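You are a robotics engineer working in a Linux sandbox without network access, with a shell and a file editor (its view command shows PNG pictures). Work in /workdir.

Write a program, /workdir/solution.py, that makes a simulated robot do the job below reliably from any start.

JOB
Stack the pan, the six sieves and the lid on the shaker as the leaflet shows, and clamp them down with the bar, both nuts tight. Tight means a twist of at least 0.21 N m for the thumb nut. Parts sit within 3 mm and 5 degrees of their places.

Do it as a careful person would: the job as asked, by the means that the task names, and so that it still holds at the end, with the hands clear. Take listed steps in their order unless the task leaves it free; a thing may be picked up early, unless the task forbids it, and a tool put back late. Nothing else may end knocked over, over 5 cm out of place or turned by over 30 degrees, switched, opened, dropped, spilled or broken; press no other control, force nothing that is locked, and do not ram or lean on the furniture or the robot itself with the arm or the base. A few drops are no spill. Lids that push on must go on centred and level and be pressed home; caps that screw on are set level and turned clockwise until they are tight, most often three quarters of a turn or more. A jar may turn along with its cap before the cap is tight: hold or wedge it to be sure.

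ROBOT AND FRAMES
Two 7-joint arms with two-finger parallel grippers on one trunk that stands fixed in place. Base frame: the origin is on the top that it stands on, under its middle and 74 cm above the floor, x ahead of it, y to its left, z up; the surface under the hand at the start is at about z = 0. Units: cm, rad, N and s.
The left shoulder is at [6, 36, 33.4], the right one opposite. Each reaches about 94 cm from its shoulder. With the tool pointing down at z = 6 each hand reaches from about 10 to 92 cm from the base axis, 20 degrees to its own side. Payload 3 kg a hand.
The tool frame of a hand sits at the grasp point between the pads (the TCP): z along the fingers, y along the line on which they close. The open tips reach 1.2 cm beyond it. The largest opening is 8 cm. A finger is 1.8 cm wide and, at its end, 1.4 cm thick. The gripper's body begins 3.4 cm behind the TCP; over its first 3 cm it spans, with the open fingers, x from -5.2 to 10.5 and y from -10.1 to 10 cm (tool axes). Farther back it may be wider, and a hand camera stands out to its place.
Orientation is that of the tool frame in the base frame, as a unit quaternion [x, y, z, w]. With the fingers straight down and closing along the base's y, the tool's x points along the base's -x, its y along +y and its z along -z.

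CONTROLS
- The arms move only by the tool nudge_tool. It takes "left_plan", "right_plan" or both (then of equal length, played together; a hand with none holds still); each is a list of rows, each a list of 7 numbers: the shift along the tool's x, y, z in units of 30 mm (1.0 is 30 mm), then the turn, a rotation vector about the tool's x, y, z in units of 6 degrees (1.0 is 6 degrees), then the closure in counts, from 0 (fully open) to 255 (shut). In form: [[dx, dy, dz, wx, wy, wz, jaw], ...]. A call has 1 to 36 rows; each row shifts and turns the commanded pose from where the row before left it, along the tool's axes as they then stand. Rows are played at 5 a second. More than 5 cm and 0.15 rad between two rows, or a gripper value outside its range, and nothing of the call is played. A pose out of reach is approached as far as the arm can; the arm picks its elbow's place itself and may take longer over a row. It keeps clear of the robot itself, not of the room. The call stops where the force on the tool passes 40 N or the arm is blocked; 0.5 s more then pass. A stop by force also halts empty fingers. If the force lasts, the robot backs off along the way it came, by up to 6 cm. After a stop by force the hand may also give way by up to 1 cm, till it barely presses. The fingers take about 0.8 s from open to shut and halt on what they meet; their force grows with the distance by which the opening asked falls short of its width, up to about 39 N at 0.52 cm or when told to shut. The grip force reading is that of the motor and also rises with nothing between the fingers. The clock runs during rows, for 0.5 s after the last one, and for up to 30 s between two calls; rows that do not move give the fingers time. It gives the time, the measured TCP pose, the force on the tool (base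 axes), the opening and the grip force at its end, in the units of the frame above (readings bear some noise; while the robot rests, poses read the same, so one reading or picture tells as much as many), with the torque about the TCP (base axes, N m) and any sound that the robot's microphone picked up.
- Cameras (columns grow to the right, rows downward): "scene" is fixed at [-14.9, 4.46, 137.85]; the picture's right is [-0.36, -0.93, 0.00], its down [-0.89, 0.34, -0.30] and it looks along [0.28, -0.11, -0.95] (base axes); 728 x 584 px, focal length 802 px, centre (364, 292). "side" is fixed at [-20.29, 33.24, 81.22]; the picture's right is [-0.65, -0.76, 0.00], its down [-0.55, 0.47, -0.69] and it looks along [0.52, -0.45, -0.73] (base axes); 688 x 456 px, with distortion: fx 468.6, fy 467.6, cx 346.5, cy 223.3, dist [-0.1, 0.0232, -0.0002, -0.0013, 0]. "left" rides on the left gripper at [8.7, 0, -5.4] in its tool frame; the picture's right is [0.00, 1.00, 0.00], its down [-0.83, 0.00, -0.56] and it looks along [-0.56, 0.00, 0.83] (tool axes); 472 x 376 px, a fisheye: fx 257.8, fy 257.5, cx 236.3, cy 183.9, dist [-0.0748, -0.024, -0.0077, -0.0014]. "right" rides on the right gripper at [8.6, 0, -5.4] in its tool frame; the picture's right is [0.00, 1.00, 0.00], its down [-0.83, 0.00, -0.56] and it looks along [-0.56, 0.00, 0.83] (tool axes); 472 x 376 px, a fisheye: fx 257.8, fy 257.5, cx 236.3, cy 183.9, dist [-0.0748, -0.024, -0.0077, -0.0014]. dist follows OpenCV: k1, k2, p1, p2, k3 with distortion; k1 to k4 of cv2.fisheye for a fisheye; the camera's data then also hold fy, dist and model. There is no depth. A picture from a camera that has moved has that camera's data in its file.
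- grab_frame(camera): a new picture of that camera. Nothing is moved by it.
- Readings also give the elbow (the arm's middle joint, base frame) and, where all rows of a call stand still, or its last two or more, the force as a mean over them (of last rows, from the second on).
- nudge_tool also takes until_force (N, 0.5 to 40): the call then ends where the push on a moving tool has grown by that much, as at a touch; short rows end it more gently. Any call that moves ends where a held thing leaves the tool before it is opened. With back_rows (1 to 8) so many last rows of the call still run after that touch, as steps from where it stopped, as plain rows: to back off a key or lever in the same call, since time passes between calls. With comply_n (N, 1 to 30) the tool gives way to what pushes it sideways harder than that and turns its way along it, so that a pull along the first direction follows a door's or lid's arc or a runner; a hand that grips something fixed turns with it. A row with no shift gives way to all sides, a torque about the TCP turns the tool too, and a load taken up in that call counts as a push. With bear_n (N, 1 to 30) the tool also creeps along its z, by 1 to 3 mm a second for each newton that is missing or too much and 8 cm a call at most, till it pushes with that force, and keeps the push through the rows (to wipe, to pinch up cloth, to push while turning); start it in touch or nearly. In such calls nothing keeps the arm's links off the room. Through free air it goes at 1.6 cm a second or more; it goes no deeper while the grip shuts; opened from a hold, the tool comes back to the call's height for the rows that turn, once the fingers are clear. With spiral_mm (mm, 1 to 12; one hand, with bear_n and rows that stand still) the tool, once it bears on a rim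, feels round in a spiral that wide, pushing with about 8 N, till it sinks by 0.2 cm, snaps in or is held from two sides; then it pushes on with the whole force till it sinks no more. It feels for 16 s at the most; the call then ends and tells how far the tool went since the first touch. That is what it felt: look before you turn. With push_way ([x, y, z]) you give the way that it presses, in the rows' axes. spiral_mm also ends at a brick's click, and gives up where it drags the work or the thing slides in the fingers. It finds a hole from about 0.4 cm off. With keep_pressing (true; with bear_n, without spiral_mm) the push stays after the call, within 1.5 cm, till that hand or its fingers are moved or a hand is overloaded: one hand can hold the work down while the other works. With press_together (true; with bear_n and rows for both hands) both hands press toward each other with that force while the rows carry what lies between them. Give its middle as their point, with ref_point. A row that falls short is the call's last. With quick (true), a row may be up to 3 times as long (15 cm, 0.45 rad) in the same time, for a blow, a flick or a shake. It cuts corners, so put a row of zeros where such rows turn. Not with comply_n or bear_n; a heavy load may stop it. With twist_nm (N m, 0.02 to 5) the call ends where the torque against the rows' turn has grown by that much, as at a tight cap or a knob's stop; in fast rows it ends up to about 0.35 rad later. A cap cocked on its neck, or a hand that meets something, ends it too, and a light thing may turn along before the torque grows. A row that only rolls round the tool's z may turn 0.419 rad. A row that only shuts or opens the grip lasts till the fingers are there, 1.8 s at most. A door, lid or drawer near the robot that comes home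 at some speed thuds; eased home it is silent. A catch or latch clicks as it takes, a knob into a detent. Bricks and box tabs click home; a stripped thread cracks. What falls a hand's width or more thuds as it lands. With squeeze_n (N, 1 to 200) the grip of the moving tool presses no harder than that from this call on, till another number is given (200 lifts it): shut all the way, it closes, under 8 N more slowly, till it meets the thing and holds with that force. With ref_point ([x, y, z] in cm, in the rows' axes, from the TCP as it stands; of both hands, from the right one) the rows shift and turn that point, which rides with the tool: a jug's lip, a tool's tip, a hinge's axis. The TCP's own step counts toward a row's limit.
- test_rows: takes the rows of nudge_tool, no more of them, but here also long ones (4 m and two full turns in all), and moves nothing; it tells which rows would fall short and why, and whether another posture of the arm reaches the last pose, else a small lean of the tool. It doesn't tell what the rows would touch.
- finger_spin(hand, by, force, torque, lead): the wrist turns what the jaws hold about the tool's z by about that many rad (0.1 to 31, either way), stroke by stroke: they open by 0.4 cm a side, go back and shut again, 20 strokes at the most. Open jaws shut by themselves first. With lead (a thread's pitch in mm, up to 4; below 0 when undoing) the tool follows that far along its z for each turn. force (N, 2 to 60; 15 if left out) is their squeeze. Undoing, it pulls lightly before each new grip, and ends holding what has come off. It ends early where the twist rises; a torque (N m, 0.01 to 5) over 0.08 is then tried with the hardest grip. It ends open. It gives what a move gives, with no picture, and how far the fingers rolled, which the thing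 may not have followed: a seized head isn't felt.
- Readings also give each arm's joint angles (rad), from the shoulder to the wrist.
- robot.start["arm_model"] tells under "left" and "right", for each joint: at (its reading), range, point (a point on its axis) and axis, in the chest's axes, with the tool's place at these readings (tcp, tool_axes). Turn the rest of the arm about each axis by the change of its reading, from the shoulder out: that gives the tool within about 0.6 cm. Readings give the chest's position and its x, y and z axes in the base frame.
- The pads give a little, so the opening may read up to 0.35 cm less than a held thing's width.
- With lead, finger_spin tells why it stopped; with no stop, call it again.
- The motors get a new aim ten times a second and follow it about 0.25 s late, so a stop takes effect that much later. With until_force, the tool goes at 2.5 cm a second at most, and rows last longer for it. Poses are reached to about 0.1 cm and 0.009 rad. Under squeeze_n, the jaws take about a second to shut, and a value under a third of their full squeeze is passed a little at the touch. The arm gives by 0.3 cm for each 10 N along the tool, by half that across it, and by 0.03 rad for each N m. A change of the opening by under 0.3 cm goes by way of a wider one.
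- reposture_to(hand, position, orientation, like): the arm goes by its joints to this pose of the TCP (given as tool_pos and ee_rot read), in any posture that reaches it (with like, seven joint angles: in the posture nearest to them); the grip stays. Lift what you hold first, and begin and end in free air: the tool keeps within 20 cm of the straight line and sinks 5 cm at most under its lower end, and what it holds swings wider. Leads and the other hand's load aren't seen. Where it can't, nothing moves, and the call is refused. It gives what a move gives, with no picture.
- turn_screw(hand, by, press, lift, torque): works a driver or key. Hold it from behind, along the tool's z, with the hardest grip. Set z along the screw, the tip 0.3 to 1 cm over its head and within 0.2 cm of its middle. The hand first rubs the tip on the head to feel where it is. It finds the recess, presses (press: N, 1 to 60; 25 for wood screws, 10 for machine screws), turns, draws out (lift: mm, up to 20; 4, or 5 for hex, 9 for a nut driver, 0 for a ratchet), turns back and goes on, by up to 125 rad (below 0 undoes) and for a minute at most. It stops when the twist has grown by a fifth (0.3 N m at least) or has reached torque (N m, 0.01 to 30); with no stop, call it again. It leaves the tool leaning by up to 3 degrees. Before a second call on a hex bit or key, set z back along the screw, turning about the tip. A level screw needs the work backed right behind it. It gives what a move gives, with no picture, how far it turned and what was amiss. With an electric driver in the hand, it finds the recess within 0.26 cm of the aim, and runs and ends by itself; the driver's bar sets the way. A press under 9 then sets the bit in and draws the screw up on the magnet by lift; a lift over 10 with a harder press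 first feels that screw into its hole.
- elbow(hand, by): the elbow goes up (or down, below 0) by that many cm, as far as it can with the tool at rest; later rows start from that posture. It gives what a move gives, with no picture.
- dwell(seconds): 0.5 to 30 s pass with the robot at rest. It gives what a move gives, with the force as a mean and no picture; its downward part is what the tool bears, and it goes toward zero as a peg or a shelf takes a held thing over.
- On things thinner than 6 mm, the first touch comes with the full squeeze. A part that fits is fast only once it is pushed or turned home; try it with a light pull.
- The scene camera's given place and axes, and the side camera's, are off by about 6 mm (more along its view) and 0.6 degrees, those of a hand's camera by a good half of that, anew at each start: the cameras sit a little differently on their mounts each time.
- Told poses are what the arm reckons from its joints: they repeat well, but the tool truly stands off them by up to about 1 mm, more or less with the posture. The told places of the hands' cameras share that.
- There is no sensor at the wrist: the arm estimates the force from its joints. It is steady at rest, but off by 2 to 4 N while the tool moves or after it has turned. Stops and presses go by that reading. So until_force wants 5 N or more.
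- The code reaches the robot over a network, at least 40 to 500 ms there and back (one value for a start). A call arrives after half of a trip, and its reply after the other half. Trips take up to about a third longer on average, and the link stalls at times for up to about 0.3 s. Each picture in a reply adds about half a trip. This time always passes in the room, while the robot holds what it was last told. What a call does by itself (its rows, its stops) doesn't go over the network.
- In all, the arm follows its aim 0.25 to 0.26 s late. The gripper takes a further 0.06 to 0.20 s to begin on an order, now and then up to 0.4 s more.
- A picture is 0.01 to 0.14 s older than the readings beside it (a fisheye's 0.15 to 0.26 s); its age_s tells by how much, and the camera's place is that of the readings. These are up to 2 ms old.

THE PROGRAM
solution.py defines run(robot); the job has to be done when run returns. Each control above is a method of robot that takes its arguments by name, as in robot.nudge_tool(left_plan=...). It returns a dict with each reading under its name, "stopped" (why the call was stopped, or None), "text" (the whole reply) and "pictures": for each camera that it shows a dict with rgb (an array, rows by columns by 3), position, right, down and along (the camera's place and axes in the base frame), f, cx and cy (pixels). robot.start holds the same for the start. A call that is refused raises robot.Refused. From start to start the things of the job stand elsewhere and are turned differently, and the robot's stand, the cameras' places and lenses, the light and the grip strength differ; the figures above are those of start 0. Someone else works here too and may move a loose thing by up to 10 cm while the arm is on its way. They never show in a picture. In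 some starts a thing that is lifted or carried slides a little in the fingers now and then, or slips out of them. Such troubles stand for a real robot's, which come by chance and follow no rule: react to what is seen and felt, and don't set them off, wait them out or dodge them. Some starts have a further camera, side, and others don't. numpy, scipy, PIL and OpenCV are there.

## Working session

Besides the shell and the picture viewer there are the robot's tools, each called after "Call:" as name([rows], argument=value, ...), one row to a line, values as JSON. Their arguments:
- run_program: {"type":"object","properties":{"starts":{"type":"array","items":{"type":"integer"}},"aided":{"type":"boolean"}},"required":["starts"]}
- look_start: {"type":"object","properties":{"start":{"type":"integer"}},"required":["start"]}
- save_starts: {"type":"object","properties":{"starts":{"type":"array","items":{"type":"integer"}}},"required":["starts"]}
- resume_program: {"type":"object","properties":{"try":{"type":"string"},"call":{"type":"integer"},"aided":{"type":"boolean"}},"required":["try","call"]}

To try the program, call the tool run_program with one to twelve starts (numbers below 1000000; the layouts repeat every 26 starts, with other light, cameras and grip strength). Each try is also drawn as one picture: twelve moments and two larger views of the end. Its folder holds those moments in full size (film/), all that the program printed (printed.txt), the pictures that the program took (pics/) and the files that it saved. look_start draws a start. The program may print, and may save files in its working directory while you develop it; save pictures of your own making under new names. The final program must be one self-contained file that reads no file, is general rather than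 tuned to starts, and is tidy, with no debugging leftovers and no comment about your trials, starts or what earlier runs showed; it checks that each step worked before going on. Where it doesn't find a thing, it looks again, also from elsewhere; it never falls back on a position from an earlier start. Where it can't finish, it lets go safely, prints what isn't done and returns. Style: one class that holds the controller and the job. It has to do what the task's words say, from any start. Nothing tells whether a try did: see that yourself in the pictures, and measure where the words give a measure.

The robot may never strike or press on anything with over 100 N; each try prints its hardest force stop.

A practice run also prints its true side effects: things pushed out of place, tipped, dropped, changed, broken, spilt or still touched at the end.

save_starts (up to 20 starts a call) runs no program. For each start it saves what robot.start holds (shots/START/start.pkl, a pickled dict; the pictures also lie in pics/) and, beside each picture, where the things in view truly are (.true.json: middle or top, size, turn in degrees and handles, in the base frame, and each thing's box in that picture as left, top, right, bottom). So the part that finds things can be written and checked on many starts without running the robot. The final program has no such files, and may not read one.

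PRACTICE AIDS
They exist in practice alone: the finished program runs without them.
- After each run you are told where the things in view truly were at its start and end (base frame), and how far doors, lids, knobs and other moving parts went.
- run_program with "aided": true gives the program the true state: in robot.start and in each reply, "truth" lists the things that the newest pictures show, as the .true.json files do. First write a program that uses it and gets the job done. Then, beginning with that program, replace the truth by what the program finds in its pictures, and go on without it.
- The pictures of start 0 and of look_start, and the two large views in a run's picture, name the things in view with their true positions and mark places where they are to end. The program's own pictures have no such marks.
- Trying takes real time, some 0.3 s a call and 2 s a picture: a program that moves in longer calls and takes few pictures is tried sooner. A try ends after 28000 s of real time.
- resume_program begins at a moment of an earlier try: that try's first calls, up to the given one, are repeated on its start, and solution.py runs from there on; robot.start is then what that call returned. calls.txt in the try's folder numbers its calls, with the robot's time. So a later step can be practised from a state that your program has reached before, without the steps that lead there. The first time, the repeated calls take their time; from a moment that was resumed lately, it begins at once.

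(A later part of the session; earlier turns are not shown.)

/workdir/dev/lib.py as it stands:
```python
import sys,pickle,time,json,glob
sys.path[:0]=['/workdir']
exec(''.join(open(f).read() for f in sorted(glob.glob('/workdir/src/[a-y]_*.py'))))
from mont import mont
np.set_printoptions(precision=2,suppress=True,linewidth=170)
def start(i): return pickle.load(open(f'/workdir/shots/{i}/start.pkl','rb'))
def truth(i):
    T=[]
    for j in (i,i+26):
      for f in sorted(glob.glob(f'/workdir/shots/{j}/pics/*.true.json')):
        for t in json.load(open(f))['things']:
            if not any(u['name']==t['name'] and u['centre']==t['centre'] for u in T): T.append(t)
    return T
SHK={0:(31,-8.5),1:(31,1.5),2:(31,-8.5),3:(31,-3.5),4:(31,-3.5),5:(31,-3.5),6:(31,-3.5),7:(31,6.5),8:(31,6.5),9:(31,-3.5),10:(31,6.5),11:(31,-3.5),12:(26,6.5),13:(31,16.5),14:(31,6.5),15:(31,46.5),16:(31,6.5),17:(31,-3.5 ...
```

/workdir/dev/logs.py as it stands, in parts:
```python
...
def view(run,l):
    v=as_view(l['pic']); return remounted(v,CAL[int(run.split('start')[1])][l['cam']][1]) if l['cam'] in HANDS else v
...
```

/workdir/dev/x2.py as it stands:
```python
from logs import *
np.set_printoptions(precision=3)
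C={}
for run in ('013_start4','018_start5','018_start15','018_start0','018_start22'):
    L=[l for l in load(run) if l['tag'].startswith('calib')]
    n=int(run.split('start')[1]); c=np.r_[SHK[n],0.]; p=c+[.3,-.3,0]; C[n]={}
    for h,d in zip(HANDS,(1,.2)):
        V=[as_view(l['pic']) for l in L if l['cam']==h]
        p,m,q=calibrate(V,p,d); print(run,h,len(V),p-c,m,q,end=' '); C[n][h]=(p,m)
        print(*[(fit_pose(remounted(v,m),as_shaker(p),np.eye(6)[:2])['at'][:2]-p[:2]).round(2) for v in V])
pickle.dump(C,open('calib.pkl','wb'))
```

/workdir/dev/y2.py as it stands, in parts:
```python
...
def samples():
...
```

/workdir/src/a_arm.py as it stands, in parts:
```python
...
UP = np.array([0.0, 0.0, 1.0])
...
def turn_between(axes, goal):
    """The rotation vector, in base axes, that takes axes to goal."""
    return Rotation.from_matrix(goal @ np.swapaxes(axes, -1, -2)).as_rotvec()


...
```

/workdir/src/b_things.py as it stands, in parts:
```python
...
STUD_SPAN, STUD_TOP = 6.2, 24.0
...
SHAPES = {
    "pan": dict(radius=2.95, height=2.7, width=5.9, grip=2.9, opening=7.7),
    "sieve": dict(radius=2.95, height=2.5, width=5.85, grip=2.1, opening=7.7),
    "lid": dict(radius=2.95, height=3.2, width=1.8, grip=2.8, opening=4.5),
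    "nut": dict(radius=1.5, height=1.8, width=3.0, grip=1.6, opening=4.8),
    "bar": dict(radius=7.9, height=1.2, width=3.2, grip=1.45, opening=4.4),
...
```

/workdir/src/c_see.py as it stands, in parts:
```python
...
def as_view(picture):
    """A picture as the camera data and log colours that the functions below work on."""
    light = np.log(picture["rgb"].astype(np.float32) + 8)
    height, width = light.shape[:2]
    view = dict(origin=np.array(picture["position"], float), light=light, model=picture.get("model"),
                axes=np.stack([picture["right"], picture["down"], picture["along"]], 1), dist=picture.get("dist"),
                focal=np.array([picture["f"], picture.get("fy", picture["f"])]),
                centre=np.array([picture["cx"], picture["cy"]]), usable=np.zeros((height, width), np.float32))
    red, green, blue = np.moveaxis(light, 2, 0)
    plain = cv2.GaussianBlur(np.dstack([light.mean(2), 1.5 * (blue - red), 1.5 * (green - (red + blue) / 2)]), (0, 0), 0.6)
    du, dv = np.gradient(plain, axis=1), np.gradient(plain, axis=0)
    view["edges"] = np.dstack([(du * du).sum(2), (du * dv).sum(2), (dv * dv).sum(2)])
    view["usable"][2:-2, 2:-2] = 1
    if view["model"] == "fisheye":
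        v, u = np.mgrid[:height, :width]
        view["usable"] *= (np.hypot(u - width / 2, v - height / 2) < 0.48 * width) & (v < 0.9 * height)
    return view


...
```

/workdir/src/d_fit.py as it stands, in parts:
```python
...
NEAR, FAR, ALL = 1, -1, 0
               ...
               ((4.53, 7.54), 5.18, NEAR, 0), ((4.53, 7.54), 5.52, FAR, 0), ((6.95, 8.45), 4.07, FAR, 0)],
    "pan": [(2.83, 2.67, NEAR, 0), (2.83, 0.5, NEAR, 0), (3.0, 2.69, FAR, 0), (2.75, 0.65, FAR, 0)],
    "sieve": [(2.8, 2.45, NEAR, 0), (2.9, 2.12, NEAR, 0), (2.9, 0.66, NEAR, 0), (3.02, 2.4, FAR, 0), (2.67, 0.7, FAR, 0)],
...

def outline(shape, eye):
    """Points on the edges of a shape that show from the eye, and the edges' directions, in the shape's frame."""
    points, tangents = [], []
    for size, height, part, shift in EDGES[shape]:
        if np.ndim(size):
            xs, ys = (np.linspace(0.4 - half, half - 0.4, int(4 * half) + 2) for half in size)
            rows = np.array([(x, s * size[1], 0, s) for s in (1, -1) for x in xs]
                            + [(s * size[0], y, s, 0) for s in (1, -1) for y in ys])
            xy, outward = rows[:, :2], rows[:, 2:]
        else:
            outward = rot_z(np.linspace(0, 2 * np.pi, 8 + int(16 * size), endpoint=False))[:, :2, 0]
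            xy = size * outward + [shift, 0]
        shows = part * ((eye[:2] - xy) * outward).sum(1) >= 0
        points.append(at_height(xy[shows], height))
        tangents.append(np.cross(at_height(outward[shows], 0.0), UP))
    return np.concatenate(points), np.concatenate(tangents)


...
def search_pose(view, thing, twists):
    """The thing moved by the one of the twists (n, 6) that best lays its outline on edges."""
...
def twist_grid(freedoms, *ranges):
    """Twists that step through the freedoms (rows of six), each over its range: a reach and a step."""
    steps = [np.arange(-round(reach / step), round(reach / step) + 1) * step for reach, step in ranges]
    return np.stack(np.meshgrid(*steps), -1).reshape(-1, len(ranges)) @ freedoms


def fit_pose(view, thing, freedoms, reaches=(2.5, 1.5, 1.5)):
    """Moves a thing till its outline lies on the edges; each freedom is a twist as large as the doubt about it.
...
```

View /workdir/v/a.png

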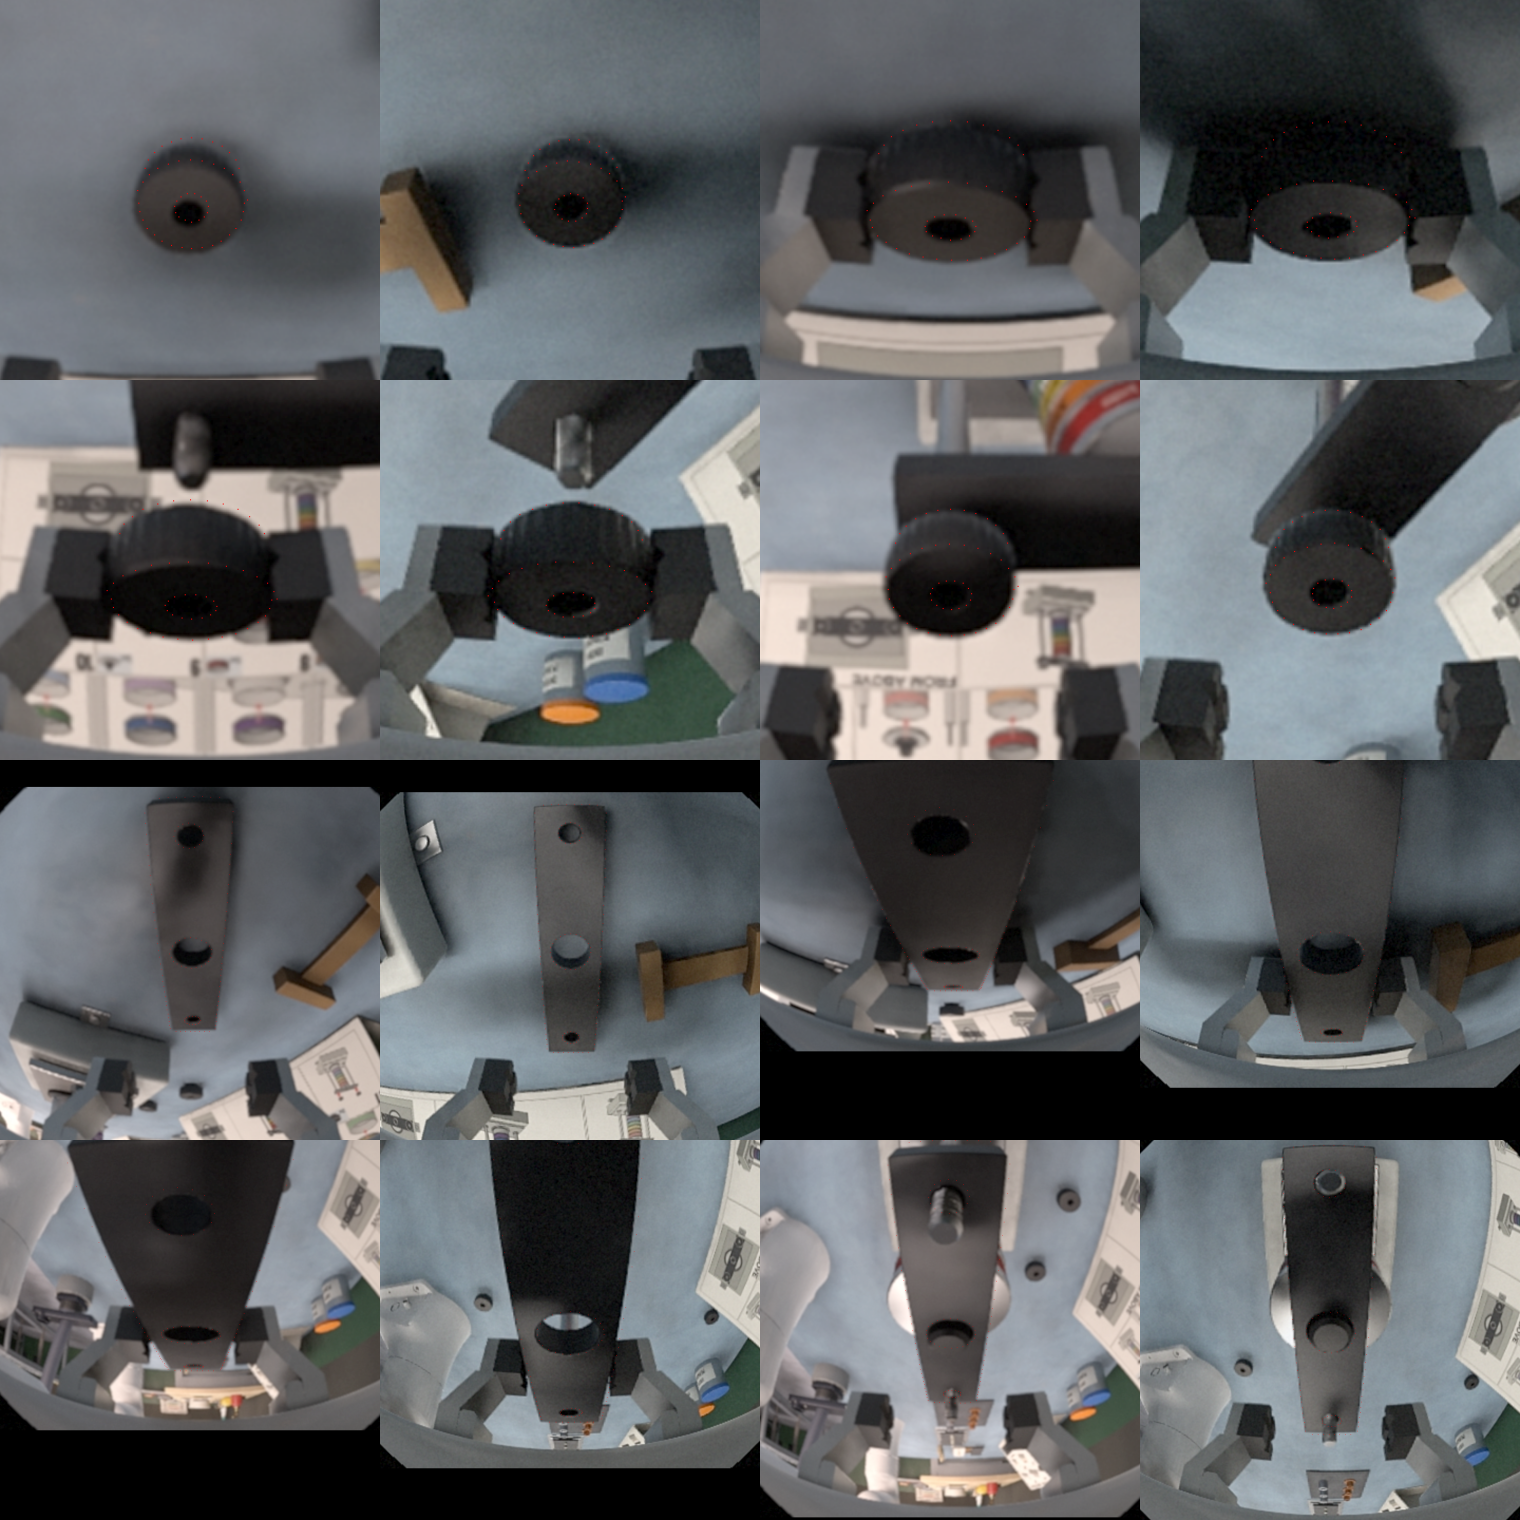

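```bash
cd /workdir; python - <<'E'
s=open('src/d_fit.py').read()
i=s.index('    "pan": [(2.83'); j=s.index('def outline')
s=s[:i]+'''    "pan": [(2.82, 2.65, NEAR, 0), (2.82, 0.47, NEAR, 0), (2.96, 2.67, FAR, 0), (2.75, 0.68, FAR, 0)],
    "sieve": [(2.78, 2.43, NEAR, 0), (2.94, 2.14, NEAR, 0), (2.86, 0.62, NEAR, 0), (2.97, 2.42, FAR, 0), (2.75, 0.7, FAR, 0)],
    "lid": [(2.88, 1.02, NEAR, 0), (1.54, 0.93, NEAR, 0), (0.93, 3.0, NEAR, 0),
            (2.9, 0.96, FAR, 0), (1.54, 1.43, FAR, 0), (0.72, 3.15, FAR, 0)],
    "nut": [(1.44, 1.82, NEAR, 0), (1.43, 0.52, NEAR, 0), (1.41, 1.77, FAR, 0), (0.42, 1.78, ALL, 0)],
    "bar": [((7.69, 1.59), 0.0, NEAR, 0), ((7.69, 1.59), 1.11, FAR, 0), (1.0, 1.17, ALL, 0),
            (0.5, 1.17, ALL, STUD_SPAN), (0.5, 1.17, ALL, -STUD_SPAN)],
}


'''+s[j:]
open('src/d_fit.py','w').write(s)
E
cd dev; cat > y4.py <<'E'
from y2 import *
S=samples(); rng=np.random.default_rng(0); res={}
for s in S:
    t=s['thing']; l=s['l']; sh=t['shape']; v=view(s['run'],l); h=l['cam']
    if s['kind'] in('near','placed'):
        t0=dict(t,at=t['at']+np.r_[rng.uniform(-1,1,2),0])
        f=search_pose(v,t0,twist_grid(np.eye(6)[:2],(1.5,.1),(1.5,.1)))
        f=fit_pose(v,f,np.diag([.3,.3,.1,.03,.03,.03]))
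        e=f['at']-t['at']+(f['axes'][:,2]-UP)*SHAPES[sh]['height']/2; tilt=np.degrees(np.arccos(f['axes'][2,2]))
        other=[round(fit_pose(v,search_pose(v,dict(t0,shape=o),twist_grid(np.eye(6)[:2],(1.5,.1),(1.5,.1))),np.diag([.3,.3,.1,.03,.03,.03]))['match'],2) for o in('pan','sieve','lid') if sh in('pan','sieve','lid')]
    else:
        if s['kind']=='load' or not l['held'][h]: continue
        p=np.array(l['state'][h+'_tool_pos']); A=Rotation.from_quat(l['state'][h+'_ee_rot']).as_matrix(); ld=l['held'][h]
        t0=dict(shape=sh,at=p+A@ld['at'],axes=A@ld['axes'])
        fr=np.array([np.r_[A[:,0],0,0,0],np.r_[A[:,2],0,0,0],np.r_[np.cross(A[:,1],t0['at']-p),A[:,1]],np.r_[A[:,1],0,0,0]])
        f=search_pose(v,t0,twist_grid(fr[:3],(.8,.1),(.8,.1),(.12,.04)))
        f=fit_pose(v,f,fr*np.array([.2,.2,.05,.05])[:,None])
        e=(f['at']+f['axes'][:,2]*SHAPES[sh]['height']/2-t['at']-UP*SHAPES[sh]['height']/2); tilt=np.degrees(np.arccos(min(1,f['axes'][2,2]))) if s['kind']!='carry' else np.degrees(np.arccos(min(1,f['axes'][2,2])))
        other=((t['at']-t0['at'])@A).round(2)
    res.setdefault((sh,'hand' if s['kind'] in('above','carry','touch') else s['kind']),[]).append(np.r_[e,tilt-t['tilt'],f['match']])
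    if np.hypot(*e[:2])>.17 or abs(e[2])>.2 or abs(tilt-t['tilt'])>3 or f['match']<.35: print(s['run'],s['i'],sh,s['kind'],e,round(tilt,1),t['tilt'],round(f['match'],2),other)
for k,r in sorted(res.items()): r=np.array(r); print(k,len(r),np.median(r,0),np.percentile(abs(r),80,axis=0),r[:,-1].min().round(2))
E
time python y4.py
```

```text
016_start4 4 pan carry [ 0.03  0.18 -0.2 ] 2.0 0 0.55 [ 0.05 -0.09 -0.04]
016_start4 5 pan above [-0.2  -0.22  0.14] 2.0 0 0.51 [ 0.03 -0.02  0.02]
016_start4 11 sieve above [-0.2  -0.1   0.17] 0.7 0 0.59 [ 0.1  -0.07  0.03]
016_start4 20 sieve near [-0.14  0.12  0.06] 0.5 0 0.63 [0.49, 0.63, 0.28]
016_start4 23 sieve above [-0.34 -0.41 -0.32] 4.1 0 0.46 [-0.03  0.01 -0.01]
016_start4 29 sieve above [-0.19 -0.06  0.14] 0.5 0 0.56 [ 0.04 -0.14  0.08]
018_start5 17 pan near [0.2  0.17 0.12] 1.8 0 0.59 [0.59, 0.5, 0.36]
018_start5 20 pan above [-0.09  0.2   0.13] 0.7 0 0.45 [ 0.11  0.01 -0.02]
018_start5 22 pan placed [ 0.2   0.06 -0.09] 1.1 0 0.39 [0.39, 0.38, 0.35]
018_start5 29 sieve placed [ 0.12 -0.14 -0.1 ] 0.5 0 0.51 [0.43, 0.51, 0.31]
018_start5 34 sieve above [-0.01  0.19 -0.06] 0.7 0 0.61 [ 0.02 -0.06  0.06]
018_start5 35 sieve touch [ 0.17  0.27 -0.2 ] 1.7 0 0.51 [0.04 0.   0.05]
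018_start5 38 sieve near [-0.25  0.13 -0.01] 0.5 0 0.7 [0.64, 0.7, 0.5]
018_start5 40 sieve carry [ 0.02  0.21 -0.07] 0.5 0 0.57 [-0.1  -0.05  0.03]
018_start5 41 sieve above [ 0.22  0.23 -0.15] 1.2 0 0.55 [-0.1   0.07  0.03]
018_start5 45 sieve near [-0.13  0.13 -0.03] 0.4 0 0.71 [0.55, 0.71, 0.31]
018_start5 52 sieve near [-0.17  0.08  0.04] 0.6 0 0.79 [0.66, 0.79, 0.38]
018_start5 54 sieve carry [ 0.09  0.21 -0.15] 0.9 0 0.56 [-0.07 -0.02 -0.05]
018_start5 59 sieve near [-0.16 -0.14 -0.02] 0.9 0 0.65 [0.5, 0.65, 0.44]
018_start5 66 sieve above [ 0.02  0.18 -0.05] 0.6 0 0.58 [-0.07 -0.02 -0.03]
018_start5 67 sieve touch [ 0.07  0.17 -0.07] 0.8 0 0.56 [-0.07 -0.01  0.  ]
018_start5 75 lid placed [-0.12  0.15 -0.1 ] 0.0 0 0.7 [0.3, 0.35, 0.7]
018_start5 77 bar near [ 0.23 -0.33  0.01] 0.3 9 0.4 []
018_start5 79 bar near [ 0.18 -0.25 -0.  ] 0.3 9 0.37 []
018_start5 81 bar near [ 0.08 -0.26 -0.06] 0.1 9 0.39 []
018_start5 83 bar near [ 0.15 -0.36  0.03] 0.9 9 0.39 []
018_start5 85 bar near [ 0.11 -0.4  -0.03] 0.1 9 0.4 []
018_start5 89 bar near [-0.22  0.25 -0.01] 0.6 6 0.47 []
018_start5 91 bar carry [-0.05  0.46 -0.24] 4.1 6 0.46 [-0.16 -0.01 -0.14]
018_start5 92 bar above [-0.07 -0.16  0.24] 6.0 6 0.45 [-0.09 -0.04 -0.13]
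018_start5 94 bar placed [-0.17  0.12 -0.03] 0.7 0 0.62 []
018_start5 102 nut carry [ 0.08  0.16 -0.17] 3.5 0 0.53 [-0.01 -0.01 -0.06]
018_start5 104 nut touch [-0.16 -0.08  0.05] 0.8 0 0.67 [-0.02 -0.04 -0.01]
018_start5 111 nut touch [-0.22 -0.16  0.11] 1.5 0 0.66 [-0.07 -0.05 -0.03]
018_start0 20 pan above [-0.11 -0.23  0.09] 0.6 0 0.51 [-0.04  0.01 -0.09]
018_start0 21 pan touch [ 0.09  0.27 -0.19] 0.6 0 0.51 [ 0.01 -0.07 -0.12]
018_start0 40 sieve carry [ 0.08  0.03 -0.41] 6.6 0 0.55 [-0.03 -0.01 -0.  ]
018_start0 41 sieve above [ 0.1  -0.02 -0.45] 6.5 0 0.53 [ 0.07  0.01 -0.03]
018_start0 42 sieve touch [ 0.17 -0.03 -0.  ] 3.1 0 0.62 [ 0.08  0.02 -0.01]
018_start0 55 sieve above [ 0.16  0.16 -0.04] 0.7 0 0.52 [0.05 0.06 0.05]
018_start0 56 sieve touch [ 0.12  0.2  -0.13] 0.7 0 0.54 [ 0.04 -0.03 -0.02]
018_start0 61 sieve carry [ 0.09 -0.19 -0.1 ] 1.0 0 0.52 [0.01 0.03 0.11]
018_start0 70 lid touch [-0.06  0.17  0.1 ] 0.8 0 0.42 [ 0.01 -0.07 -0.05]
018_start0 75 bar carry [-0.04 -0.35 -0.3 ] 1.9 0 0.55 [-0.05  0.05  0.03]
018_start0 76 bar above [-0.02 -0.35 -0.25] 1.9 0 0.56 [-0.02  0.03  0.05]
018_start0 77 bar touch [0.01 0.08 0.24] 2.4 0 0.46 [-0.06 -0.03 -0.03]
018_start15 14 pan carry [ 0.08  0.06 -0.44] 5.6 0 0.45 [ 0.03 -0.03  0.08]
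018_start15 15 pan above [ 0.03 -0.   -0.37] 1.4 0 0.45 [0.02 0.01 0.04]
018_start15 16 pan touch [-0.21 -0.   -0.26] 3.3 0 0.43 [ 0.01 -0.01  0.02]
018_start15 35 sieve touch [ 0.01  0.05 -0.3 ] 0.2 0 0.44 [-0.06 -0.02 -0.03]
018_start15 42 sieve touch [ 0.02  0.07 -0.33] 0.5 0 0.45 [ 0.01 -0.03 -0.01]
018_start15 47 sieve carry [ 0.03 -0.    0.03] 4.1 0 0.56 [-0.03 -0.03  0.03]
018_start15 48 sieve above [ 0.06 -0.02 -0.39] 7.7 0 0.47 [-0.    0.07  0.04]
018_start15 49 sieve touch [ 0.04  0.05 -0.46] 7.5 0 0.44 [-0.   -0.04  0.02]
018_start15 54 sieve carry [ 0.07 -0.08  0.08] 3.6 0 0.58 [-0.05  0.05  0.09]
018_start15 55 sieve above [ 0.06  0.04 -0.29] 0.3 0 0.47 [-0.03 -0.01  0.11]
018_start15 56 sieve touch [ 0.05 -0.02 -0.39] 0.3 0 0.45 [0.03 0.04 0.06]
018_start15 61 sieve carry [ 0.09 -0.01  0.07] 3.9 0 0.56 [ 0.03 -0.02  0.11]
018_start15 62 sieve above [ 0.04 -0.02 -0.31] 0.2 0 0.45 [0.03 0.02 0.07]
018_start15 66 sieve near [ 0.15  0.18 -0.01] 0.7 0 0.63 [0.49, 0.63, 0.41]
018_start15 86 lid near [ 0.21 -0.02 -0.02] 0.3 136 0.18 [0.25, 0.27, 0.18]
018_start15 93 lid near [ 0.34  0.06 -0.02] 0.1 136 0.22 [0.23, 0.24, 0.22]
018_start15 100 lid near [ 0.18 -0.31  0.02] 0.7 136 0.2 [0.2, 0.2, 0.2]
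018_start15 107 lid near [ 0.79  0.35 -0.  ] 0.1 136 0.19 [0.27, 0.26, 0.19]
018_start15 114 lid near [ 0.33 -0.31 -0.  ] 0.2 136 0.19 [0.31, 0.29, 0.19]
018_start15 121 lid near [0.83 0.29 0.02] 0.2 135 0.17 [0.24, 0.22, 0.17]
018_start15 128 lid near [ 0.48 -0.56 -0.  ] 0.2 136 0.18 [0.25, 0.23, 0.18]
018_start15 138 lid above [-0.05  0.02  0.27] 2.3 0 0.44 [-0.01 -0.02  0.16]
018_start15 147 bar placed [-0.02 -0.21 -0.12] 0.4 0 0.66 []
018_start15 151 nut carry [ 0.36 -0.03 -0.18] 0.5 0 0.68 [ 0.01  0.02 -0.  ]
018_start15 152 nut above [ 0.23 -0.09 -0.13] 0.9 0 0.73 [-0.04  0.07  0.01]
018_start15 156 nut near [ 0.2  -0.09 -0.02] 0.5 0 0.76 []
018_start15 158 nut carry [ 0.27 -0.   -0.22] 1.0 0 0.72 [-0.03 -0.04  0.01]
018_start15 159 nut above [ 0.26 -0.05 -0.16] 1.1 0 0.71 [-0.01  0.02 -0.01]
('bar', 'hand') 11 [-0.04 -0.07 -0.06  0.34  0.55] [0.07 0.35 0.24 1.89 0.62] 0.45
('bar', 'near') 9 [ 0.08 -0.25 -0.01 -8.13  0.4 ] [0.2  0.34 0.04 8.76 0.68] 0.37
('bar', 'placed') 4 [-0.05  0.06 -0.1   0.46  0.67] [0.1  0.16 0.12 0.57 0.7 ] 0.62
('lid', 'hand') 11 [-0.06  0.04 -0.02  0.67  0.52] [0.08 0.1  0.09 1.32 0.56] 0.42
('lid', 'near') 14 [  0.13   0.01  -0.   -67.24   0.44] [  0.4    0.31   0.1  135.77   0.74] 0.17
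('lid', 'placed') 4 [-0.04  0.07 -0.08  0.3   0.69] [0.08 0.11 0.13 0.75 0.71] 0.57
('nut', 'hand') 22 [-0.04 -0.01 -0.03  0.68  0.7 ] [0.21 0.08 0.13 1.05 0.75] 0.53
('nut', 'near') 12 [-0.07  0.01  0.01  0.47  0.75] [0.13 0.06 0.05 0.67 0.76] 0.62
('nut', 'placed') 8 [-0.12 -0.01  0.04  1.43  0.73] [0.13 0.08 0.09 2.17 0.75] 0.49
('pan', 'hand') 11 [-0.04  0.1  -0.09  1.54  0.46] [0.11 0.22 0.26 2.42 0.51] 0.39
('pan', 'near') 4 [ 0.07  0.02 -0.05  0.32  0.64] [0.13 0.1  0.1  0.95 0.67] 0.59
('pan', 'placed') 4 [-0.08 -0.04 -0.07  1.25  0.56] [0.14 0.09 0.09 1.46 0.66] 0.39
('sieve', 'hand') 66 [ 0.02  0.02 -0.03  0.44  0.57] [0.09 0.11 0.15 0.96 0.63] 0.44
('sieve', 'near') 28 [-0.03  0.    0.02  0.49  0.7 ] [0.14 0.12 0.06 0.84 0.77] 0.58
('sieve', 'placed') 24 [-0.02  0.   -0.07  0.46  0.72] [0.07 0.07 0.1  0.78 0.73] 0.51
real	0m17.936s
user	0m18.361s
sys	0m0.987s
```

```bash
cd /workdir/dev; cat > y5.py <<'E'
from y2 import *
S=samples(); out=[]
for s in S:
    t=s['thing']; l=s['l']; sh=t['shape']; h=l['cam']
    if s['kind'] not in('above','carry','touch') or not l['held'][h]: continue
    v=view(s['run'],l)
    p=np.array(l['state'][h+'_tool_pos']); A=Rotation.from_quat(l['state'][h+'_ee_rot']).as_matrix(); ld=l['held'][h]
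    t0=dict(shape=sh,at=p+A@ld['at'],axes=A@ld['axes'])
    fr=np.array([np.r_[A[:,0],0,0,0],np.r_[A[:,2],0,0,0],np.r_[np.cross(A[:,1],t0['at']-p),A[:,1]],np.r_[A[:,1],0,0,0],np.r_[np.cross(A[:,0],t0['at']-p),A[:,0]]])
    f0=fit_pose(v,t0,fr*np.array([.04,.04,.007,.04,.007])[:,None],(2,1.5))
    f=search_pose(v,t0,twist_grid(fr[:3],(.8,.1),(.8,.1),(.12,.03)))
    f=fit_pose(v,f,fr*np.array([.1,.1,.02,.04,.007])[:,None],(2,1.5))
    c=lambda f:((f['at']+f['axes'][:,2]*SHAPES[sh]['height']/2-t0['at']-t0['axes'][:,2]*SHAPES[sh]['height']/2)@A).round(2)
    tl=lambda f:np.degrees(turn_between(t0['axes'],f['axes'])@A[:,1]).round(1)
    out.append((f['match']-f0['match'],s['run'][4:],s['i'],sh,s['kind'],round(np.degrees(ld['lean'])),'true',c(t),t['tilt'],'local',c(f0),tl(f0),round(f0['match'],2),'search',c(f),tl(f),round(f['match'],2)))
out.sort(key=lambda o:-o[0])
for o in out:
    if o[0]>.035 or abs(o[7]).max()>.15 or o[8]>0: print(round(o[0],2),*o[1:])
E
time python y5.py
```

```text
0.36 start15 158 nut carry 0 true [-0.03 -0.04  0.01] 0 local [-0.01  0.01  0.02] 0.1 0.36 search [-0.3  -0.03  0.23] 0.6 0.71
0.3 start0 100 nut above 0 true [-0.08 -0.06  0.16] 0 local [-0.  0.  0.] 0.0 0.37 search [ 0.01 -0.02  0.13] -0.0 0.68
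0.3 start15 152 nut above 0 true [-0.04  0.06  0.01] 0 local [-0.01 -0.01  0.01] 0.2 0.43 search [-0.26 -0.03  0.14] 0.7 0.73
0.25 start15 151 nut carry 0 true [ 0.01  0.01 -0.  ] 0 local [-0.01 -0.01  0.01] 0.1 0.42 search [-0.37 -0.01  0.2 ] 0.1 0.67
0.25 start15 159 nut above 0 true [-0.    0.02 -0.01] 0 local [-0.03 -0.01  0.  ] 0.3 0.45 search [-0.21 -0.02  0.12] 1.2 0.7
0.25 start5 93 bar touch 0 true [-0.1  -0.08 -0.09] 6 local [-0.01 -0.02  0.01] 0.2 0.25 search [-0.13  0.02 -0.17] 6.2 0.5
0.24 start5 92 bar above 0 true [-0.09 -0.04 -0.13] 6 local [ 0.01  0.   -0.01] 0.2 0.25 search [-0.64  0.02  0.21] 3.3 0.49
0.21 start15 138 lid above -45 true [-0.01 -0.03  0.16] 0 local [ 0.01 -0.01  0.01] -0.1 0.3 search [ 0.04 -0.04  0.1 ] 1.5 0.51
0.2 start5 91 bar carry 0 true [-0.16 -0.01 -0.14] 6 local [-0.02  0.01 -0.01] 0.4 0.26 search [-0.26  0.02  0.06] 3.4 0.46
0.19 start0 34 sieve above 0 true [-0.    0.03 -0.03] 0 local [-0.02 -0.02  0.01] -0.0 0.43 search [-0.05 -0.02 -0.09] -0.1 0.62
0.18 start15 139 lid touch -45 true [ 0.02 -0.03  0.15] 0 local [-0.   -0.02  0.01] -0.1 0.32 search [ 0.06 -0.04  0.1 ] 0.8 0.5
0.16 start5 56 sieve touch 0 true [-0.06 -0.   -0.11] 0 local [-0.02 -0.02 -0.01] -0.2 0.47 search [-0.16  0.05 -0.04] -0.4 0.63
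0.16 start0 27 sieve above 0 true [-0.06  0.   -0.05] 0 local [ 0.    0.01 -0.04] -0.9 0.5 search [-0.    0.01 -0.1 ] 0.3 0.65
0.15 start5 33 sieve carry 0 true [-0.   -0.    0.07] 0 local [-0.    0.    0.03] 0.4 0.41 search [-0.11  0.03  0.18] -0.4 0.56
0.14 start15 153 nut touch 0 true [-0.02  0.    0.03] 0 local [-0.01 -0.    0.02] 0.2 0.5 search [-0.08 -0.02  0.09] 1.9 0.64
0.12 start4 29 sieve above 0 true [ 0.04 -0.13  0.08] 0 local [ 0.01 -0.03  0.04] 0.1 0.46 search [ 0.18 -0.01 -0.04] 0.3 0.58
0.12 start0 21 pan touch 0 true [ 0.   -0.07 -0.12] 0 local [-0.01  0.03 -0.  ] -0.5 0.4 search [-0.24  0.01  0.05] -0.3 0.52
0.12 start15 144 bar carry 15 true [ 0.03  0.   -0.02] 0 local [-0.01 -0.    0.02] 0.1 0.61 search [-0.11 -0.    0.06] 0.2 0.73
0.12 start4 13 bar above 0 true [ 0.12  0.07 -0.1 ] 0 local [0.01 0.   0.03] -0.0 0.44 search [ 0.08 -0.    0.05] -0.7 0.56
0.12 start4 10 sieve carry 0 true [ 0.07 -0.09 -0.01] 0 local [-0.    0.02  0.07] 0.3 0.47 search [ 0.01 -0.01  0.1 ] -0.3 0.58
0.11 start0 94 nut touch 0 true [0.01 0.02 0.03] 0 local [0.03 0.   0.04] 0.1 0.53 search [ 0.02 -0.02  0.07] -0.6 0.64
0.11 start0 101 nut touch 0 true [-0.08 -0.04  0.12] 0 local [0.03 0.01 0.05] 0.1 0.54 search [-0.02 -0.03  0.11] 0.1 0.66
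0.11 start4 17 sieve above 0 true [ 0.11  0.08 -0.06] 0 local [0.03 0.01 0.02] 0.1 0.52 search [0.09 0.03 0.02] -0.3 0.62
0.11 start4 6 lid carry 0 true [-0.06 -0.08 -0.07] 0 local [-0.03 -0.   -0.03] -0.0 0.33 search [-0.03 -0.01 -0.01] 2.7 0.43
0.1 start15 145 bar above 15 true [ 0.03 -0.01 -0.02] 0 local [-0.02  0.02  0.04] 0.2 0.58 search [-0.1   0.02  0.07] 0.2 0.68
0.1 start5 48 sieve above 0 true [-0.05 -0.05 -0.04] 0 local [-0.04 -0.01 -0.01] -0.7 0.44 search [-0.17  0.01 -0.01] -0.2 0.54
0.09 start0 77 bar touch 0 true [-0.06 -0.03 -0.03] 0 local [ 0.   -0.02 -0.02] -0.0 0.36 search [-0.05 -0.02 -0.28] 2.7 0.45
0.09 start5 41 sieve above 0 true [-0.1   0.07  0.03] 0 local [-0.01 -0.01  0.  ] -0.0 0.45 search [-0.44  0.02  0.19] -1.5 0.54
0.09 start5 66 sieve above 0 true [-0.07 -0.02 -0.03] 0 local [-0.02 -0.   -0.03] -0.3 0.48 search [-0.24  0.05  0.02] -0.6 0.57
0.09 start0 28 sieve touch 0 true [-0.12 -0.02 -0.06] 0 local [ 0.02 -0.01 -0.05] -0.7 0.54 search [-0.01 -0.01 -0.09] 0.3 0.63
0.09 start0 48 sieve above 0 true [-0.03 -0.01 -0.06] 0 local [ 0.01 -0.   -0.05] -0.6 0.57 search [-0.07 -0.04 -0.04] -0.2 0.66
0.08 start15 72 sieve carry 0 true [ 0.04  0.02 -0.03] 0 local [-0.02 -0.01 -0.03] -0.8 0.5 search [-0.04 -0.   -0.07] 0.2 0.58
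0.08 start0 75 bar carry 0 true [-0.05  0.05  0.03] 0 local [-0.02 -0.02  0.01] -0.3 0.49 search [-0.31 -0.01  0.26] -1.8 0.57
0.08 start5 28 sieve touch 0 true [-0.02 -0.1  -0.06] 0 local [0.   0.02 0.01] -0.2 0.4 search [-0.06  0.03 -0.01] 0.6 0.48
0.08 start0 19 pan carry 0 true [-0.01 -0.02 -0.07] 0 local [ 0.05  0.01 -0.05] -0.4 0.45 search [ 0.11  0.01 -0.1 ] -0.6 0.53
0.07 start15 146 bar touch 15 true [-0.04 -0.02 -0.01] 0 local [-0.04  0.03  0.04] 0.1 0.54 search [-0.1   0.03  0.06] 0.1 0.62
0.07 start0 26 sieve carry 0 true [-0.14 -0.01 -0.04] 0 local [ 0.01 -0.01 -0.05] -0.4 0.57 search [-0.07 -0.02 -0.03] -0.1 0.64
0.07 start5 47 sieve carry 0 true [-0.05  0.02 -0.04] 0 local [-0.03 -0.03 -0.01] -0.5 0.44 search [-0.21  0.03  0.01] -0.1 0.51
0.07 start5 110 nut above 0 true [-0.05 -0.07 -0.  ] 0 local [-0.04  0.03 -0.04] 0.1 0.57 search [-0.12  0.05  0.01] -0.0 0.64
0.07 start5 40 sieve carry 0 true [-0.1  -0.05  0.03] 0 local [-0.02 -0.01 -0.01] -0.4 0.45 search [-0.4   0.02  0.17] -1.2 0.52
0.07 start5 65 sieve carry 0 true [-0.06 -0.03 -0.05] 0 local [-0.   -0.02 -0.02] -0.4 0.57 search [-0.07  0.04 -0.03] 0.1 0.64
0.06 start15 160 nut touch 0 true [-0.03 -0.01  0.06] 0 local [ 0.01 -0.01  0.03] 0.3 0.5 search [-0.09  0.    0.1 ] 1.0 0.56
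0.06 start5 49 sieve touch 0 true [-0.01 -0.01 -0.08] 0 local [-0.03  0.03 -0.04] -0.2 0.56 search [-0.05  0.04 -0.04] -0.3 0.62
0.06 start0 49 sieve touch 0 true [-0.01  0.01 -0.1 ] 0 local [ 0.03  0.01 -0.07] -0.8 0.56 search [ 0.   -0.03 -0.09] -0.0 0.62
0.06 start5 35 sieve touch 0 true [0.04 0.01 0.05] 0 local [-0.01  0.01  0.03] 0.2 0.45 search [-0.3   0.02  0.26] -1.8 0.51
0.06 start0 93 nut above 0 true [ 0.03 -0.05  0.02] 0 local [ 0.03 -0.    0.04] -0.1 0.66 search [-0.01 -0.02  0.07] -0.7 0.72
0.05 start0 99 nut carry 0 true [-0.08 -0.02  0.07] 0 local [ 0.02 -0.    0.05] 0.0 0.7 search [-0.15 -0.01  0.17] -1.2 0.76
0.05 start4 5 pan above 0 true [ 0.02 -0.02  0.02] 0 local [-0.01  0.01  0.02] 0.0 0.44 search [0.26 0.01 0.  ] 3.4 0.49
0.05 start0 47 sieve carry 0 true [ 0.02  0.03 -0.06] 0 local [ 0.03  0.02 -0.06] -0.2 0.55 search [-0.09 -0.02 -0.01] -0.2 0.6
0.05 start4 12 bar carry 0 true [ 0.15  0.09 -0.11] 0 local [0.01 0.01 0.03] -0.4 0.53 search [ 0.13  0.02 -0.02] -0.2 0.58
0.05 start0 20 pan above 0 true [-0.04  0.01 -0.09] 0 local [ 0.06 -0.   -0.03] 0.0 0.39 search [ 0.13  0.01 -0.12] -1.0 0.44
0.05 start0 42 sieve touch -45 true [ 0.08  0.02 -0.01] 0 local [-0.03 -0.02 -0.07] 0.0 0.61 search [-0.04 -0.02 -0.08] 0.5 0.66
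0.05 start15 74 sieve touch 0 true [ 0.01  0.03 -0.04] 0 local [-0.02  0.02 -0.03] -0.7 0.45 search [-0.06  0.03 -0.07] 0.1 0.49
0.05 start5 20 pan above 0 true [ 0.1   0.01 -0.02] 0 local [ 0.03 -0.01  0.01] -0.2 0.33 search [ 0.31  0.03 -0.13] 0.9 0.38
0.05 start5 54 sieve carry 0 true [-0.07 -0.02 -0.05] 0 local [-0.03 -0.01 -0.01] -0.6 0.49 search [-0.32  0.02  0.09] -0.4 0.54
0.04 start5 21 pan touch 0 true [ 0.09 -0.01 -0.11] 0 local [ 0.03 -0.02 -0.  ] -0.1 0.32 search [ 0.37  0.02 -0.29] 3.3 0.36
0.04 start0 76 bar above 0 true [-0.02  0.03  0.05] 0 local [-0.01 -0.02  0.  ] -0.3 0.52 search [-0.29 -0.01  0.25] -1.6 0.56
0.04 start5 19 pan carry 0 true [ 0.04  0.   -0.04] 0 local [ 0.02 -0.01  0.01] -0.0 0.42 search [ 0.16  0.02 -0.17] -0.3 0.45
0.0 start15 34 sieve above -45 true [-0.01  0.03  0.03] 2 local [-0.03 -0.03 -0.  ] -0.2 0.49 search [-0.07 -0.02  0.05] -0.3 0.49
-0.02 start15 33 sieve carry -45 true [-0.07 -0.03 -0.03] 2 local [-0.   -0.03 -0.03] -0.0 0.55 search [-0.04 -0.03 -0.03] 2.7 0.53
real	0m8.824s
user	0m8.677s
sys	0m0.955s
```

```bash
cd /workdir; grep -n -E "INHAND|LOST|left the tool|thud|TOUCH" runs/018_start15/printed.txt | cut -c1-200 | head -50; ls runs/018_start15; cd dev; python - <<'E'
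from y2 import *
for s in samples():
    l=s['l']; h=l['cam']; ld=l['held'][h]; t=s['thing']
    if s['run']=='018_start15' and ld and (s['i']<35 or s['i']>133):
        p=np.array(l['state'][h+'_tool_pos']); A=Rotation.from_quat(l['state'][h+'_ee_rot']).as_matrix(); H=SHAPES[t['shape']]['height']/2
        print(s['i'],s['kind'],t['name'],round(np.degrees(ld['lean'])),((t['at']+H*UP-p)@A-ld['at']-H*ld['axes'][:,2]).round(2),t['tilt'],l['state'][h+'_width'])
E
```

```text
29:INHAND pan [0.02 0.01 0.04] 0
31:TOUCH pan [0.02 0.01 0.06]
60:repos l [36.73, 29.43, 30.89] w 1.75 F [2.3, 3.2, -3.8] dt2.1 dq0.44 stopped (left hand): the held thing left the tool; the commanded pose  ['heard: thud', 'stopped (left hand): the held thing left
63:LOST carry purple
75:INHAND purple [-0.01  0.03  0.03] 2
77:TOUCH purple [0.04 0.02 0.07]
92:INHAND blue [-0.01 -0.01  0.01] 0
94:TOUCH blue [0.   0.04 0.03]
110:INHAND green [-0.    0.06  0.04] 0
112:TOUCH green [0.02 0.04 0.07]
129:INHAND yellow [-0.03 -0.02  0.11] 0
131:TOUCH yellow [0.05 0.06 0.07]
146:INHAND orange [0.03 0.02 0.07] 0
148:TOUCH orange [ 0.04 -0.01  0.05]
180:INHAND red [-0.01  0.05 -0.02] 0
182:TOUCH red [ 0.08 -0.02 -0.09]
195:repos l [28.14, 36.36, 77.27] w 1.01 F [0.6, -1.6, -0.4] dt3.4 dq0.11 stopped (left hand): the held thing left the tool; the commanded pose  ['heard: thud', 'stopped (left hand): the held thing le
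206:nudge l [28.26, -10.66, 5.58] w 0.8 F [1.5, 1.2, 0.0] dt1.2 stopped in row 3 (left hand): the held thing left the tool; the comman 
216:nudge l [30.84, -9.08, 7.01] w 0.0 F [-0.2, -4.3, 0.5] dt1.3 stopped in row 4 (left hand): the held thing left the tool; the comman 
226:nudge l [30.49, -10.35, 5.81] w 0.7 F [-3.2, -0.5, 12.8] dt1.1 stopped in row 3 (left hand): the held thing left the tool; the comman 
236:nudge l [31.17, -9.26, 6.06] w 0.7 F [2.3, 0.4, -1.1] dt1.2 stopped in row 4 (left hand): the held thing left the tool; the comman 
246:nudge l [30.99, -9.94, 5.83] w 0.94 F [-1.0, -1.8, 6.6] dt1.2 stopped in row 3 (left hand): the held thing left the tool; the comman 
256:nudge l [31.31, -9.17, 6.2] w 0.0 F [0.8, 1.0, 0.2] dt1.3 stopped in row 4 (left hand): the held thing left the tool; the comman 
266:nudge l [32.84, -9.65, 5.52] w 1.57 F [-0.3, 1.3, 8.8] dt1.2 stopped in row 3 (left hand): the held thing left the tool; the comman 
267:nudge l [32.72, -9.57, 9.45] w 0.0 F [0.5, 2.0, 1.0] dt1.1 stopped in row 3 (left hand): the held thing left the tool; the comman 
281:INHAND lid [-0.01 -0.03  0.16] 0
283:TOUCH lid [0.02 0.03 0.09]
298:INHAND bar [ 0.03 -0.01 -0.02] 0
300:TOUCH bar [0.02 0.04 0.03]
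315:INHAND nut [-0.04  0.06  0.01] 0
317:TOUCH nut [-0.02  0.    0.03]
332:INHAND nut [-0.    0.02 -0.01] 0
334:TOUCH nut [-0.03  0.01  0.06]
calls.txt
film
film.png
log.pkl
pics
printed.txt
solution.py
13 load pan -45 [-0.02  0.03  0.01] 0 5.81
14 carry pan -45 [ 0.03 -0.03  0.08] 0 5.81
15 above pan -45 [0.02 0.01 0.04] 0 5.81
16 touch pan -45 [ 0.01 -0.01  0.02] 0 5.81
20 load purple 7 [-0.01 -0.03  0.03] 0 5.81
21 load purple 7 [-0.18  0.03  0.31] 5 5.77
24 load purple -45 [-0.05 -0.01  0.04] 0 5.84
32 load purple -45 [-0.04 -0.03 -0.01] 0 5.84
33 carry purple -45 [-0.07 -0.03 -0.03] 2 5.84
34 above purple -45 [-0.01  0.03  0.03] 2 5.84
136 load lid -45 [-0.03  0.01  0.1 ] 0 1.68
137 carry lid -45 [-0.   -0.03  0.13] 0 1.68
138 above lid -45 [-0.01 -0.03  0.16] 0 1.68
139 touch lid -45 [ 0.02 -0.03  0.15] 0 1.68
143 load bar 15 [-0.    0.04  0.04] 0 3.18
144 carry bar 15 [ 0.03  0.   -0.02] 0 3.18
145 above bar 15 [ 0.03 -0.01 -0.02] 0 3.18
146 touch bar 15 [-0.04 -0.02 -0.01] 0 3.18
150 load nut 0 [ 0.02 -0.02  0.01] 0 2.94
151 carry nut 0 [ 0.01  0.01 -0.  ] 0 2.94
152 above nut 0 [-0.04  0.06  0.01] 0 2.94
153 touch nut 0 [-0.02  0.    0.03] 0 2.94
157 load nut 0 [0.02 0.02 0.04] 0 2.87
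158 carry nut 0 [-0.03 -0.04  0.01] 0 2.87
159 above nut 0 [-0.    0.02 -0.01] 0 2.87
160 touch nut 0 [-0.03 -0.01  0.06] 0 2.87
```

```bash
cd /workdir; python - <<'E'
s=open('src/c_see.py').read()
i=s.index('    red, green, blue = np.moveaxis(light'); j=s.index('    view["edges"]')
s=s[:i]+'''    red, green, blue = np.moveaxis(cv2.GaussianBlur(picture["rgb"].astype(np.float32), (0, 0), 0.6), 2, 0)
    plain = np.dstack([(red + green + blue) / 3, 1.5 * (blue - red), 1.5 * (green - (red + blue) / 2)])
    level = cv2.GaussianBlur(plain[..., 0], (0, 0), 4)[..., None] + 12
    du, dv = np.gradient(plain, axis=1) / level, np.gradient(plain, axis=0) / level
'''+s[j:]
open('src/c_see.py','w').write(s)
E
cd dev; python x2.py | cut -c1-110; python y3.py pan sieve lid nut bar;  python y4.py | tail -15
```

```text
013_start4 left 8 [-0.1    0.022 -0.004] [ 0.228 -0.192 -0.206 -0.     0.001  0.002] 8 [-0.01  0.06] [-0.02  0
013_start4 right 8 [-0.079 -0.008 -0.002] [ 0.25  -0.222  0.022 -0.     0.005  0.001] 8 [-0.03  0.06] [0.01 0.
018_start5 left 6 [ 0.064 -0.024 -0.001] [ 0.418  0.05   0.042 -0.004  0.006 -0.002] 6 [-0.07 -0.01] [-0.01  0
018_start5 right 6 [-0.157 -0.003 -0.004] [-0.102 -0.016 -0.066  0.004  0.005  0.003] 6 [-0.02  0.03] [0.01 0.
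018_start15 left 6 [ 0.057 -0.023  0.002] [ 0.274  0.077  0.449 -0.     0.002  0.002] 6 [-0.03  0.  ] [-0.01  
018_start15 right 1 [ 0.169  0.08  -0.003] [ 0.175 -0.206  0.046  0.001  0.001 -0.001] 1 [0.01 0.01]
018_start0 left 6 [-0.075  0.016  0.002] [-0.02   0.108  0.197 -0.006 -0.    -0.001] 6 [0.   0.03] [-0.01 -0. 
018_start0 right 6 [-0.039 -0.046 -0.002] [-0.094  0.111  0.753  0.004  0.004  0.   ] 6 [0.02 0.06] [ 0.04 -0.
018_start22 left 5 [ 0.102 -0.005 -0.   ] [-0.08   0.157 -0.397  0.002  0.004  0.001] 5 [-0.02 -0.01] [-0.04 -
018_start22 right 3 [ 0.023 -0.045  0.006] [-0.172  0.447 -0.419 -0.004  0.004  0.004] 3 [0.02 0.03] [ 0.   -0
pan 16 [(2.8, 2.61, 'NEAR', 0), (2.82, 0.48, 'NEAR', 0), (2.94, 2.68, 'FAR', 0), (2.75, 0.71, 'FAR', 0)] [0.49 0.44 0.49 0.4 ] [0.03 0.02 0.03] [-0. -0.  0.]
sieve 105 [(2.79, 2.43, 'NEAR', 0), (2.94, 2.13, 'NEAR', 0), (2.91, 0.75, 'NEAR', 0), (2.96, 2.44, 'FAR', 0), (2.75, 0.7, 'FAR', 0)] [0.52 0.58 0.6  0.55 0.47] [0.04 0.04 0.04] [-0.01 -0.    0.  ]
lid 21 [(2.88, 1.02, 'NEAR', 0), (1.55, 0.94, 'NEAR', 0), (0.94, 3.02, 'NEAR', 0), (2.91, 0.96, 'FAR', 0), (1.55, 1.41, 'FAR', 0), (0.7, 3.18, 'FAR', 0)] [0.64 0.66 0.45 0.48 0.41 0.58] [0.04 0.04 0.03] [-0.01  0.    0.  ]
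nut 42 [(1.43, 1.82, 'NEAR', 0), (1.46, 0.55, 'NEAR', 0), (1.43, 1.78, 'FAR', 0), (0.42, 1.79, 'ALL', 0)] [0.51 0.48 0.67 0.56] [0.04 0.03 0.03] [-0.03  0.01  0.  ]
bar 13 [([7.69, 1.59], -0.0, 'NEAR', 0), ([7.68, 1.58], 1.14, 'FAR', 0), (0.99, 1.17, 'ALL', 0), (0.48, 1.15, 'ALL', 6.2), (0.48, 1.16, 'ALL', -6.2)] [0.43 0.53 0.46 0.41 0.44] [0.04 0.03 0.03] [-0.02 -0.01 -0.  ]
('bar', 'hand') 11 [-0.04 -0.04 -0.    0.3   0.52] [0.07 0.33 0.25 1.85 0.61] 0.41
('bar', 'near') 9 [ 0.07 -0.24 -0.02 -7.35  0.41] [0.18 0.29 0.05 8.3  0.71] 0.39
('bar', 'placed') 4 [-0.06  0.09 -0.05  0.24  0.68] [0.11 0.19 0.07 0.49 0.7 ] 0.6
('lid', 'hand') 11 [-0.07  0.03  0.02  0.44  0.5 ] [0.1  0.08 0.09 0.84 0.53] 0.39
('lid', 'near') 14 [  0.14  -0.    -0.01 -67.31   0.45] [  0.41   0.33   0.06 135.67   0.74] 0.16
('lid', 'placed') 4 [-0.06  0.07 -0.05  0.24  0.68] [0.1  0.09 0.09 0.74 0.71] 0.57
('nut', 'hand') 22 [-0.04 -0.02  0.02  0.43  0.65] [0.16 0.09 0.07 0.69 0.71] 0.57
('nut', 'near') 12 [-0.06  0.01  0.04  0.54  0.73] [0.13 0.08 0.07 0.84 0.77] 0.63
('nut', 'placed') 8 [-0.11 -0.02  0.07  1.18  0.69] [0.14 0.07 0.1  1.38 0.71] 0.48
('pan', 'hand') 11 [-0.05  0.01  0.01  1.07  0.43] [0.16 0.16 0.26 1.92 0.48] 0.35
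('pan', 'near') 4 [ 0.07  0.02 -0.05  0.43  0.66] [0.12 0.1  0.09 1.09 0.7 ] 0.57
('pan', 'placed') 4 [-0.07 -0.03 -0.04  1.25  0.57] [0.16 0.08 0.08 1.85 0.66] 0.41
('sieve', 'hand') 66 [ 0.02  0.01 -0.02  0.34  0.58] [0.08 0.1  0.14 1.16 0.64] 0.42
('sieve', 'near') 28 [-0.03 -0.    0.03  0.49  0.69] [0.13 0.12 0.06 0.77 0.74] 0.6
('sieve', 'placed') 24 [-0.02  0.01 -0.05  0.29  0.73] [0.08 0.06 0.08 0.76 0.75] 0.56
```

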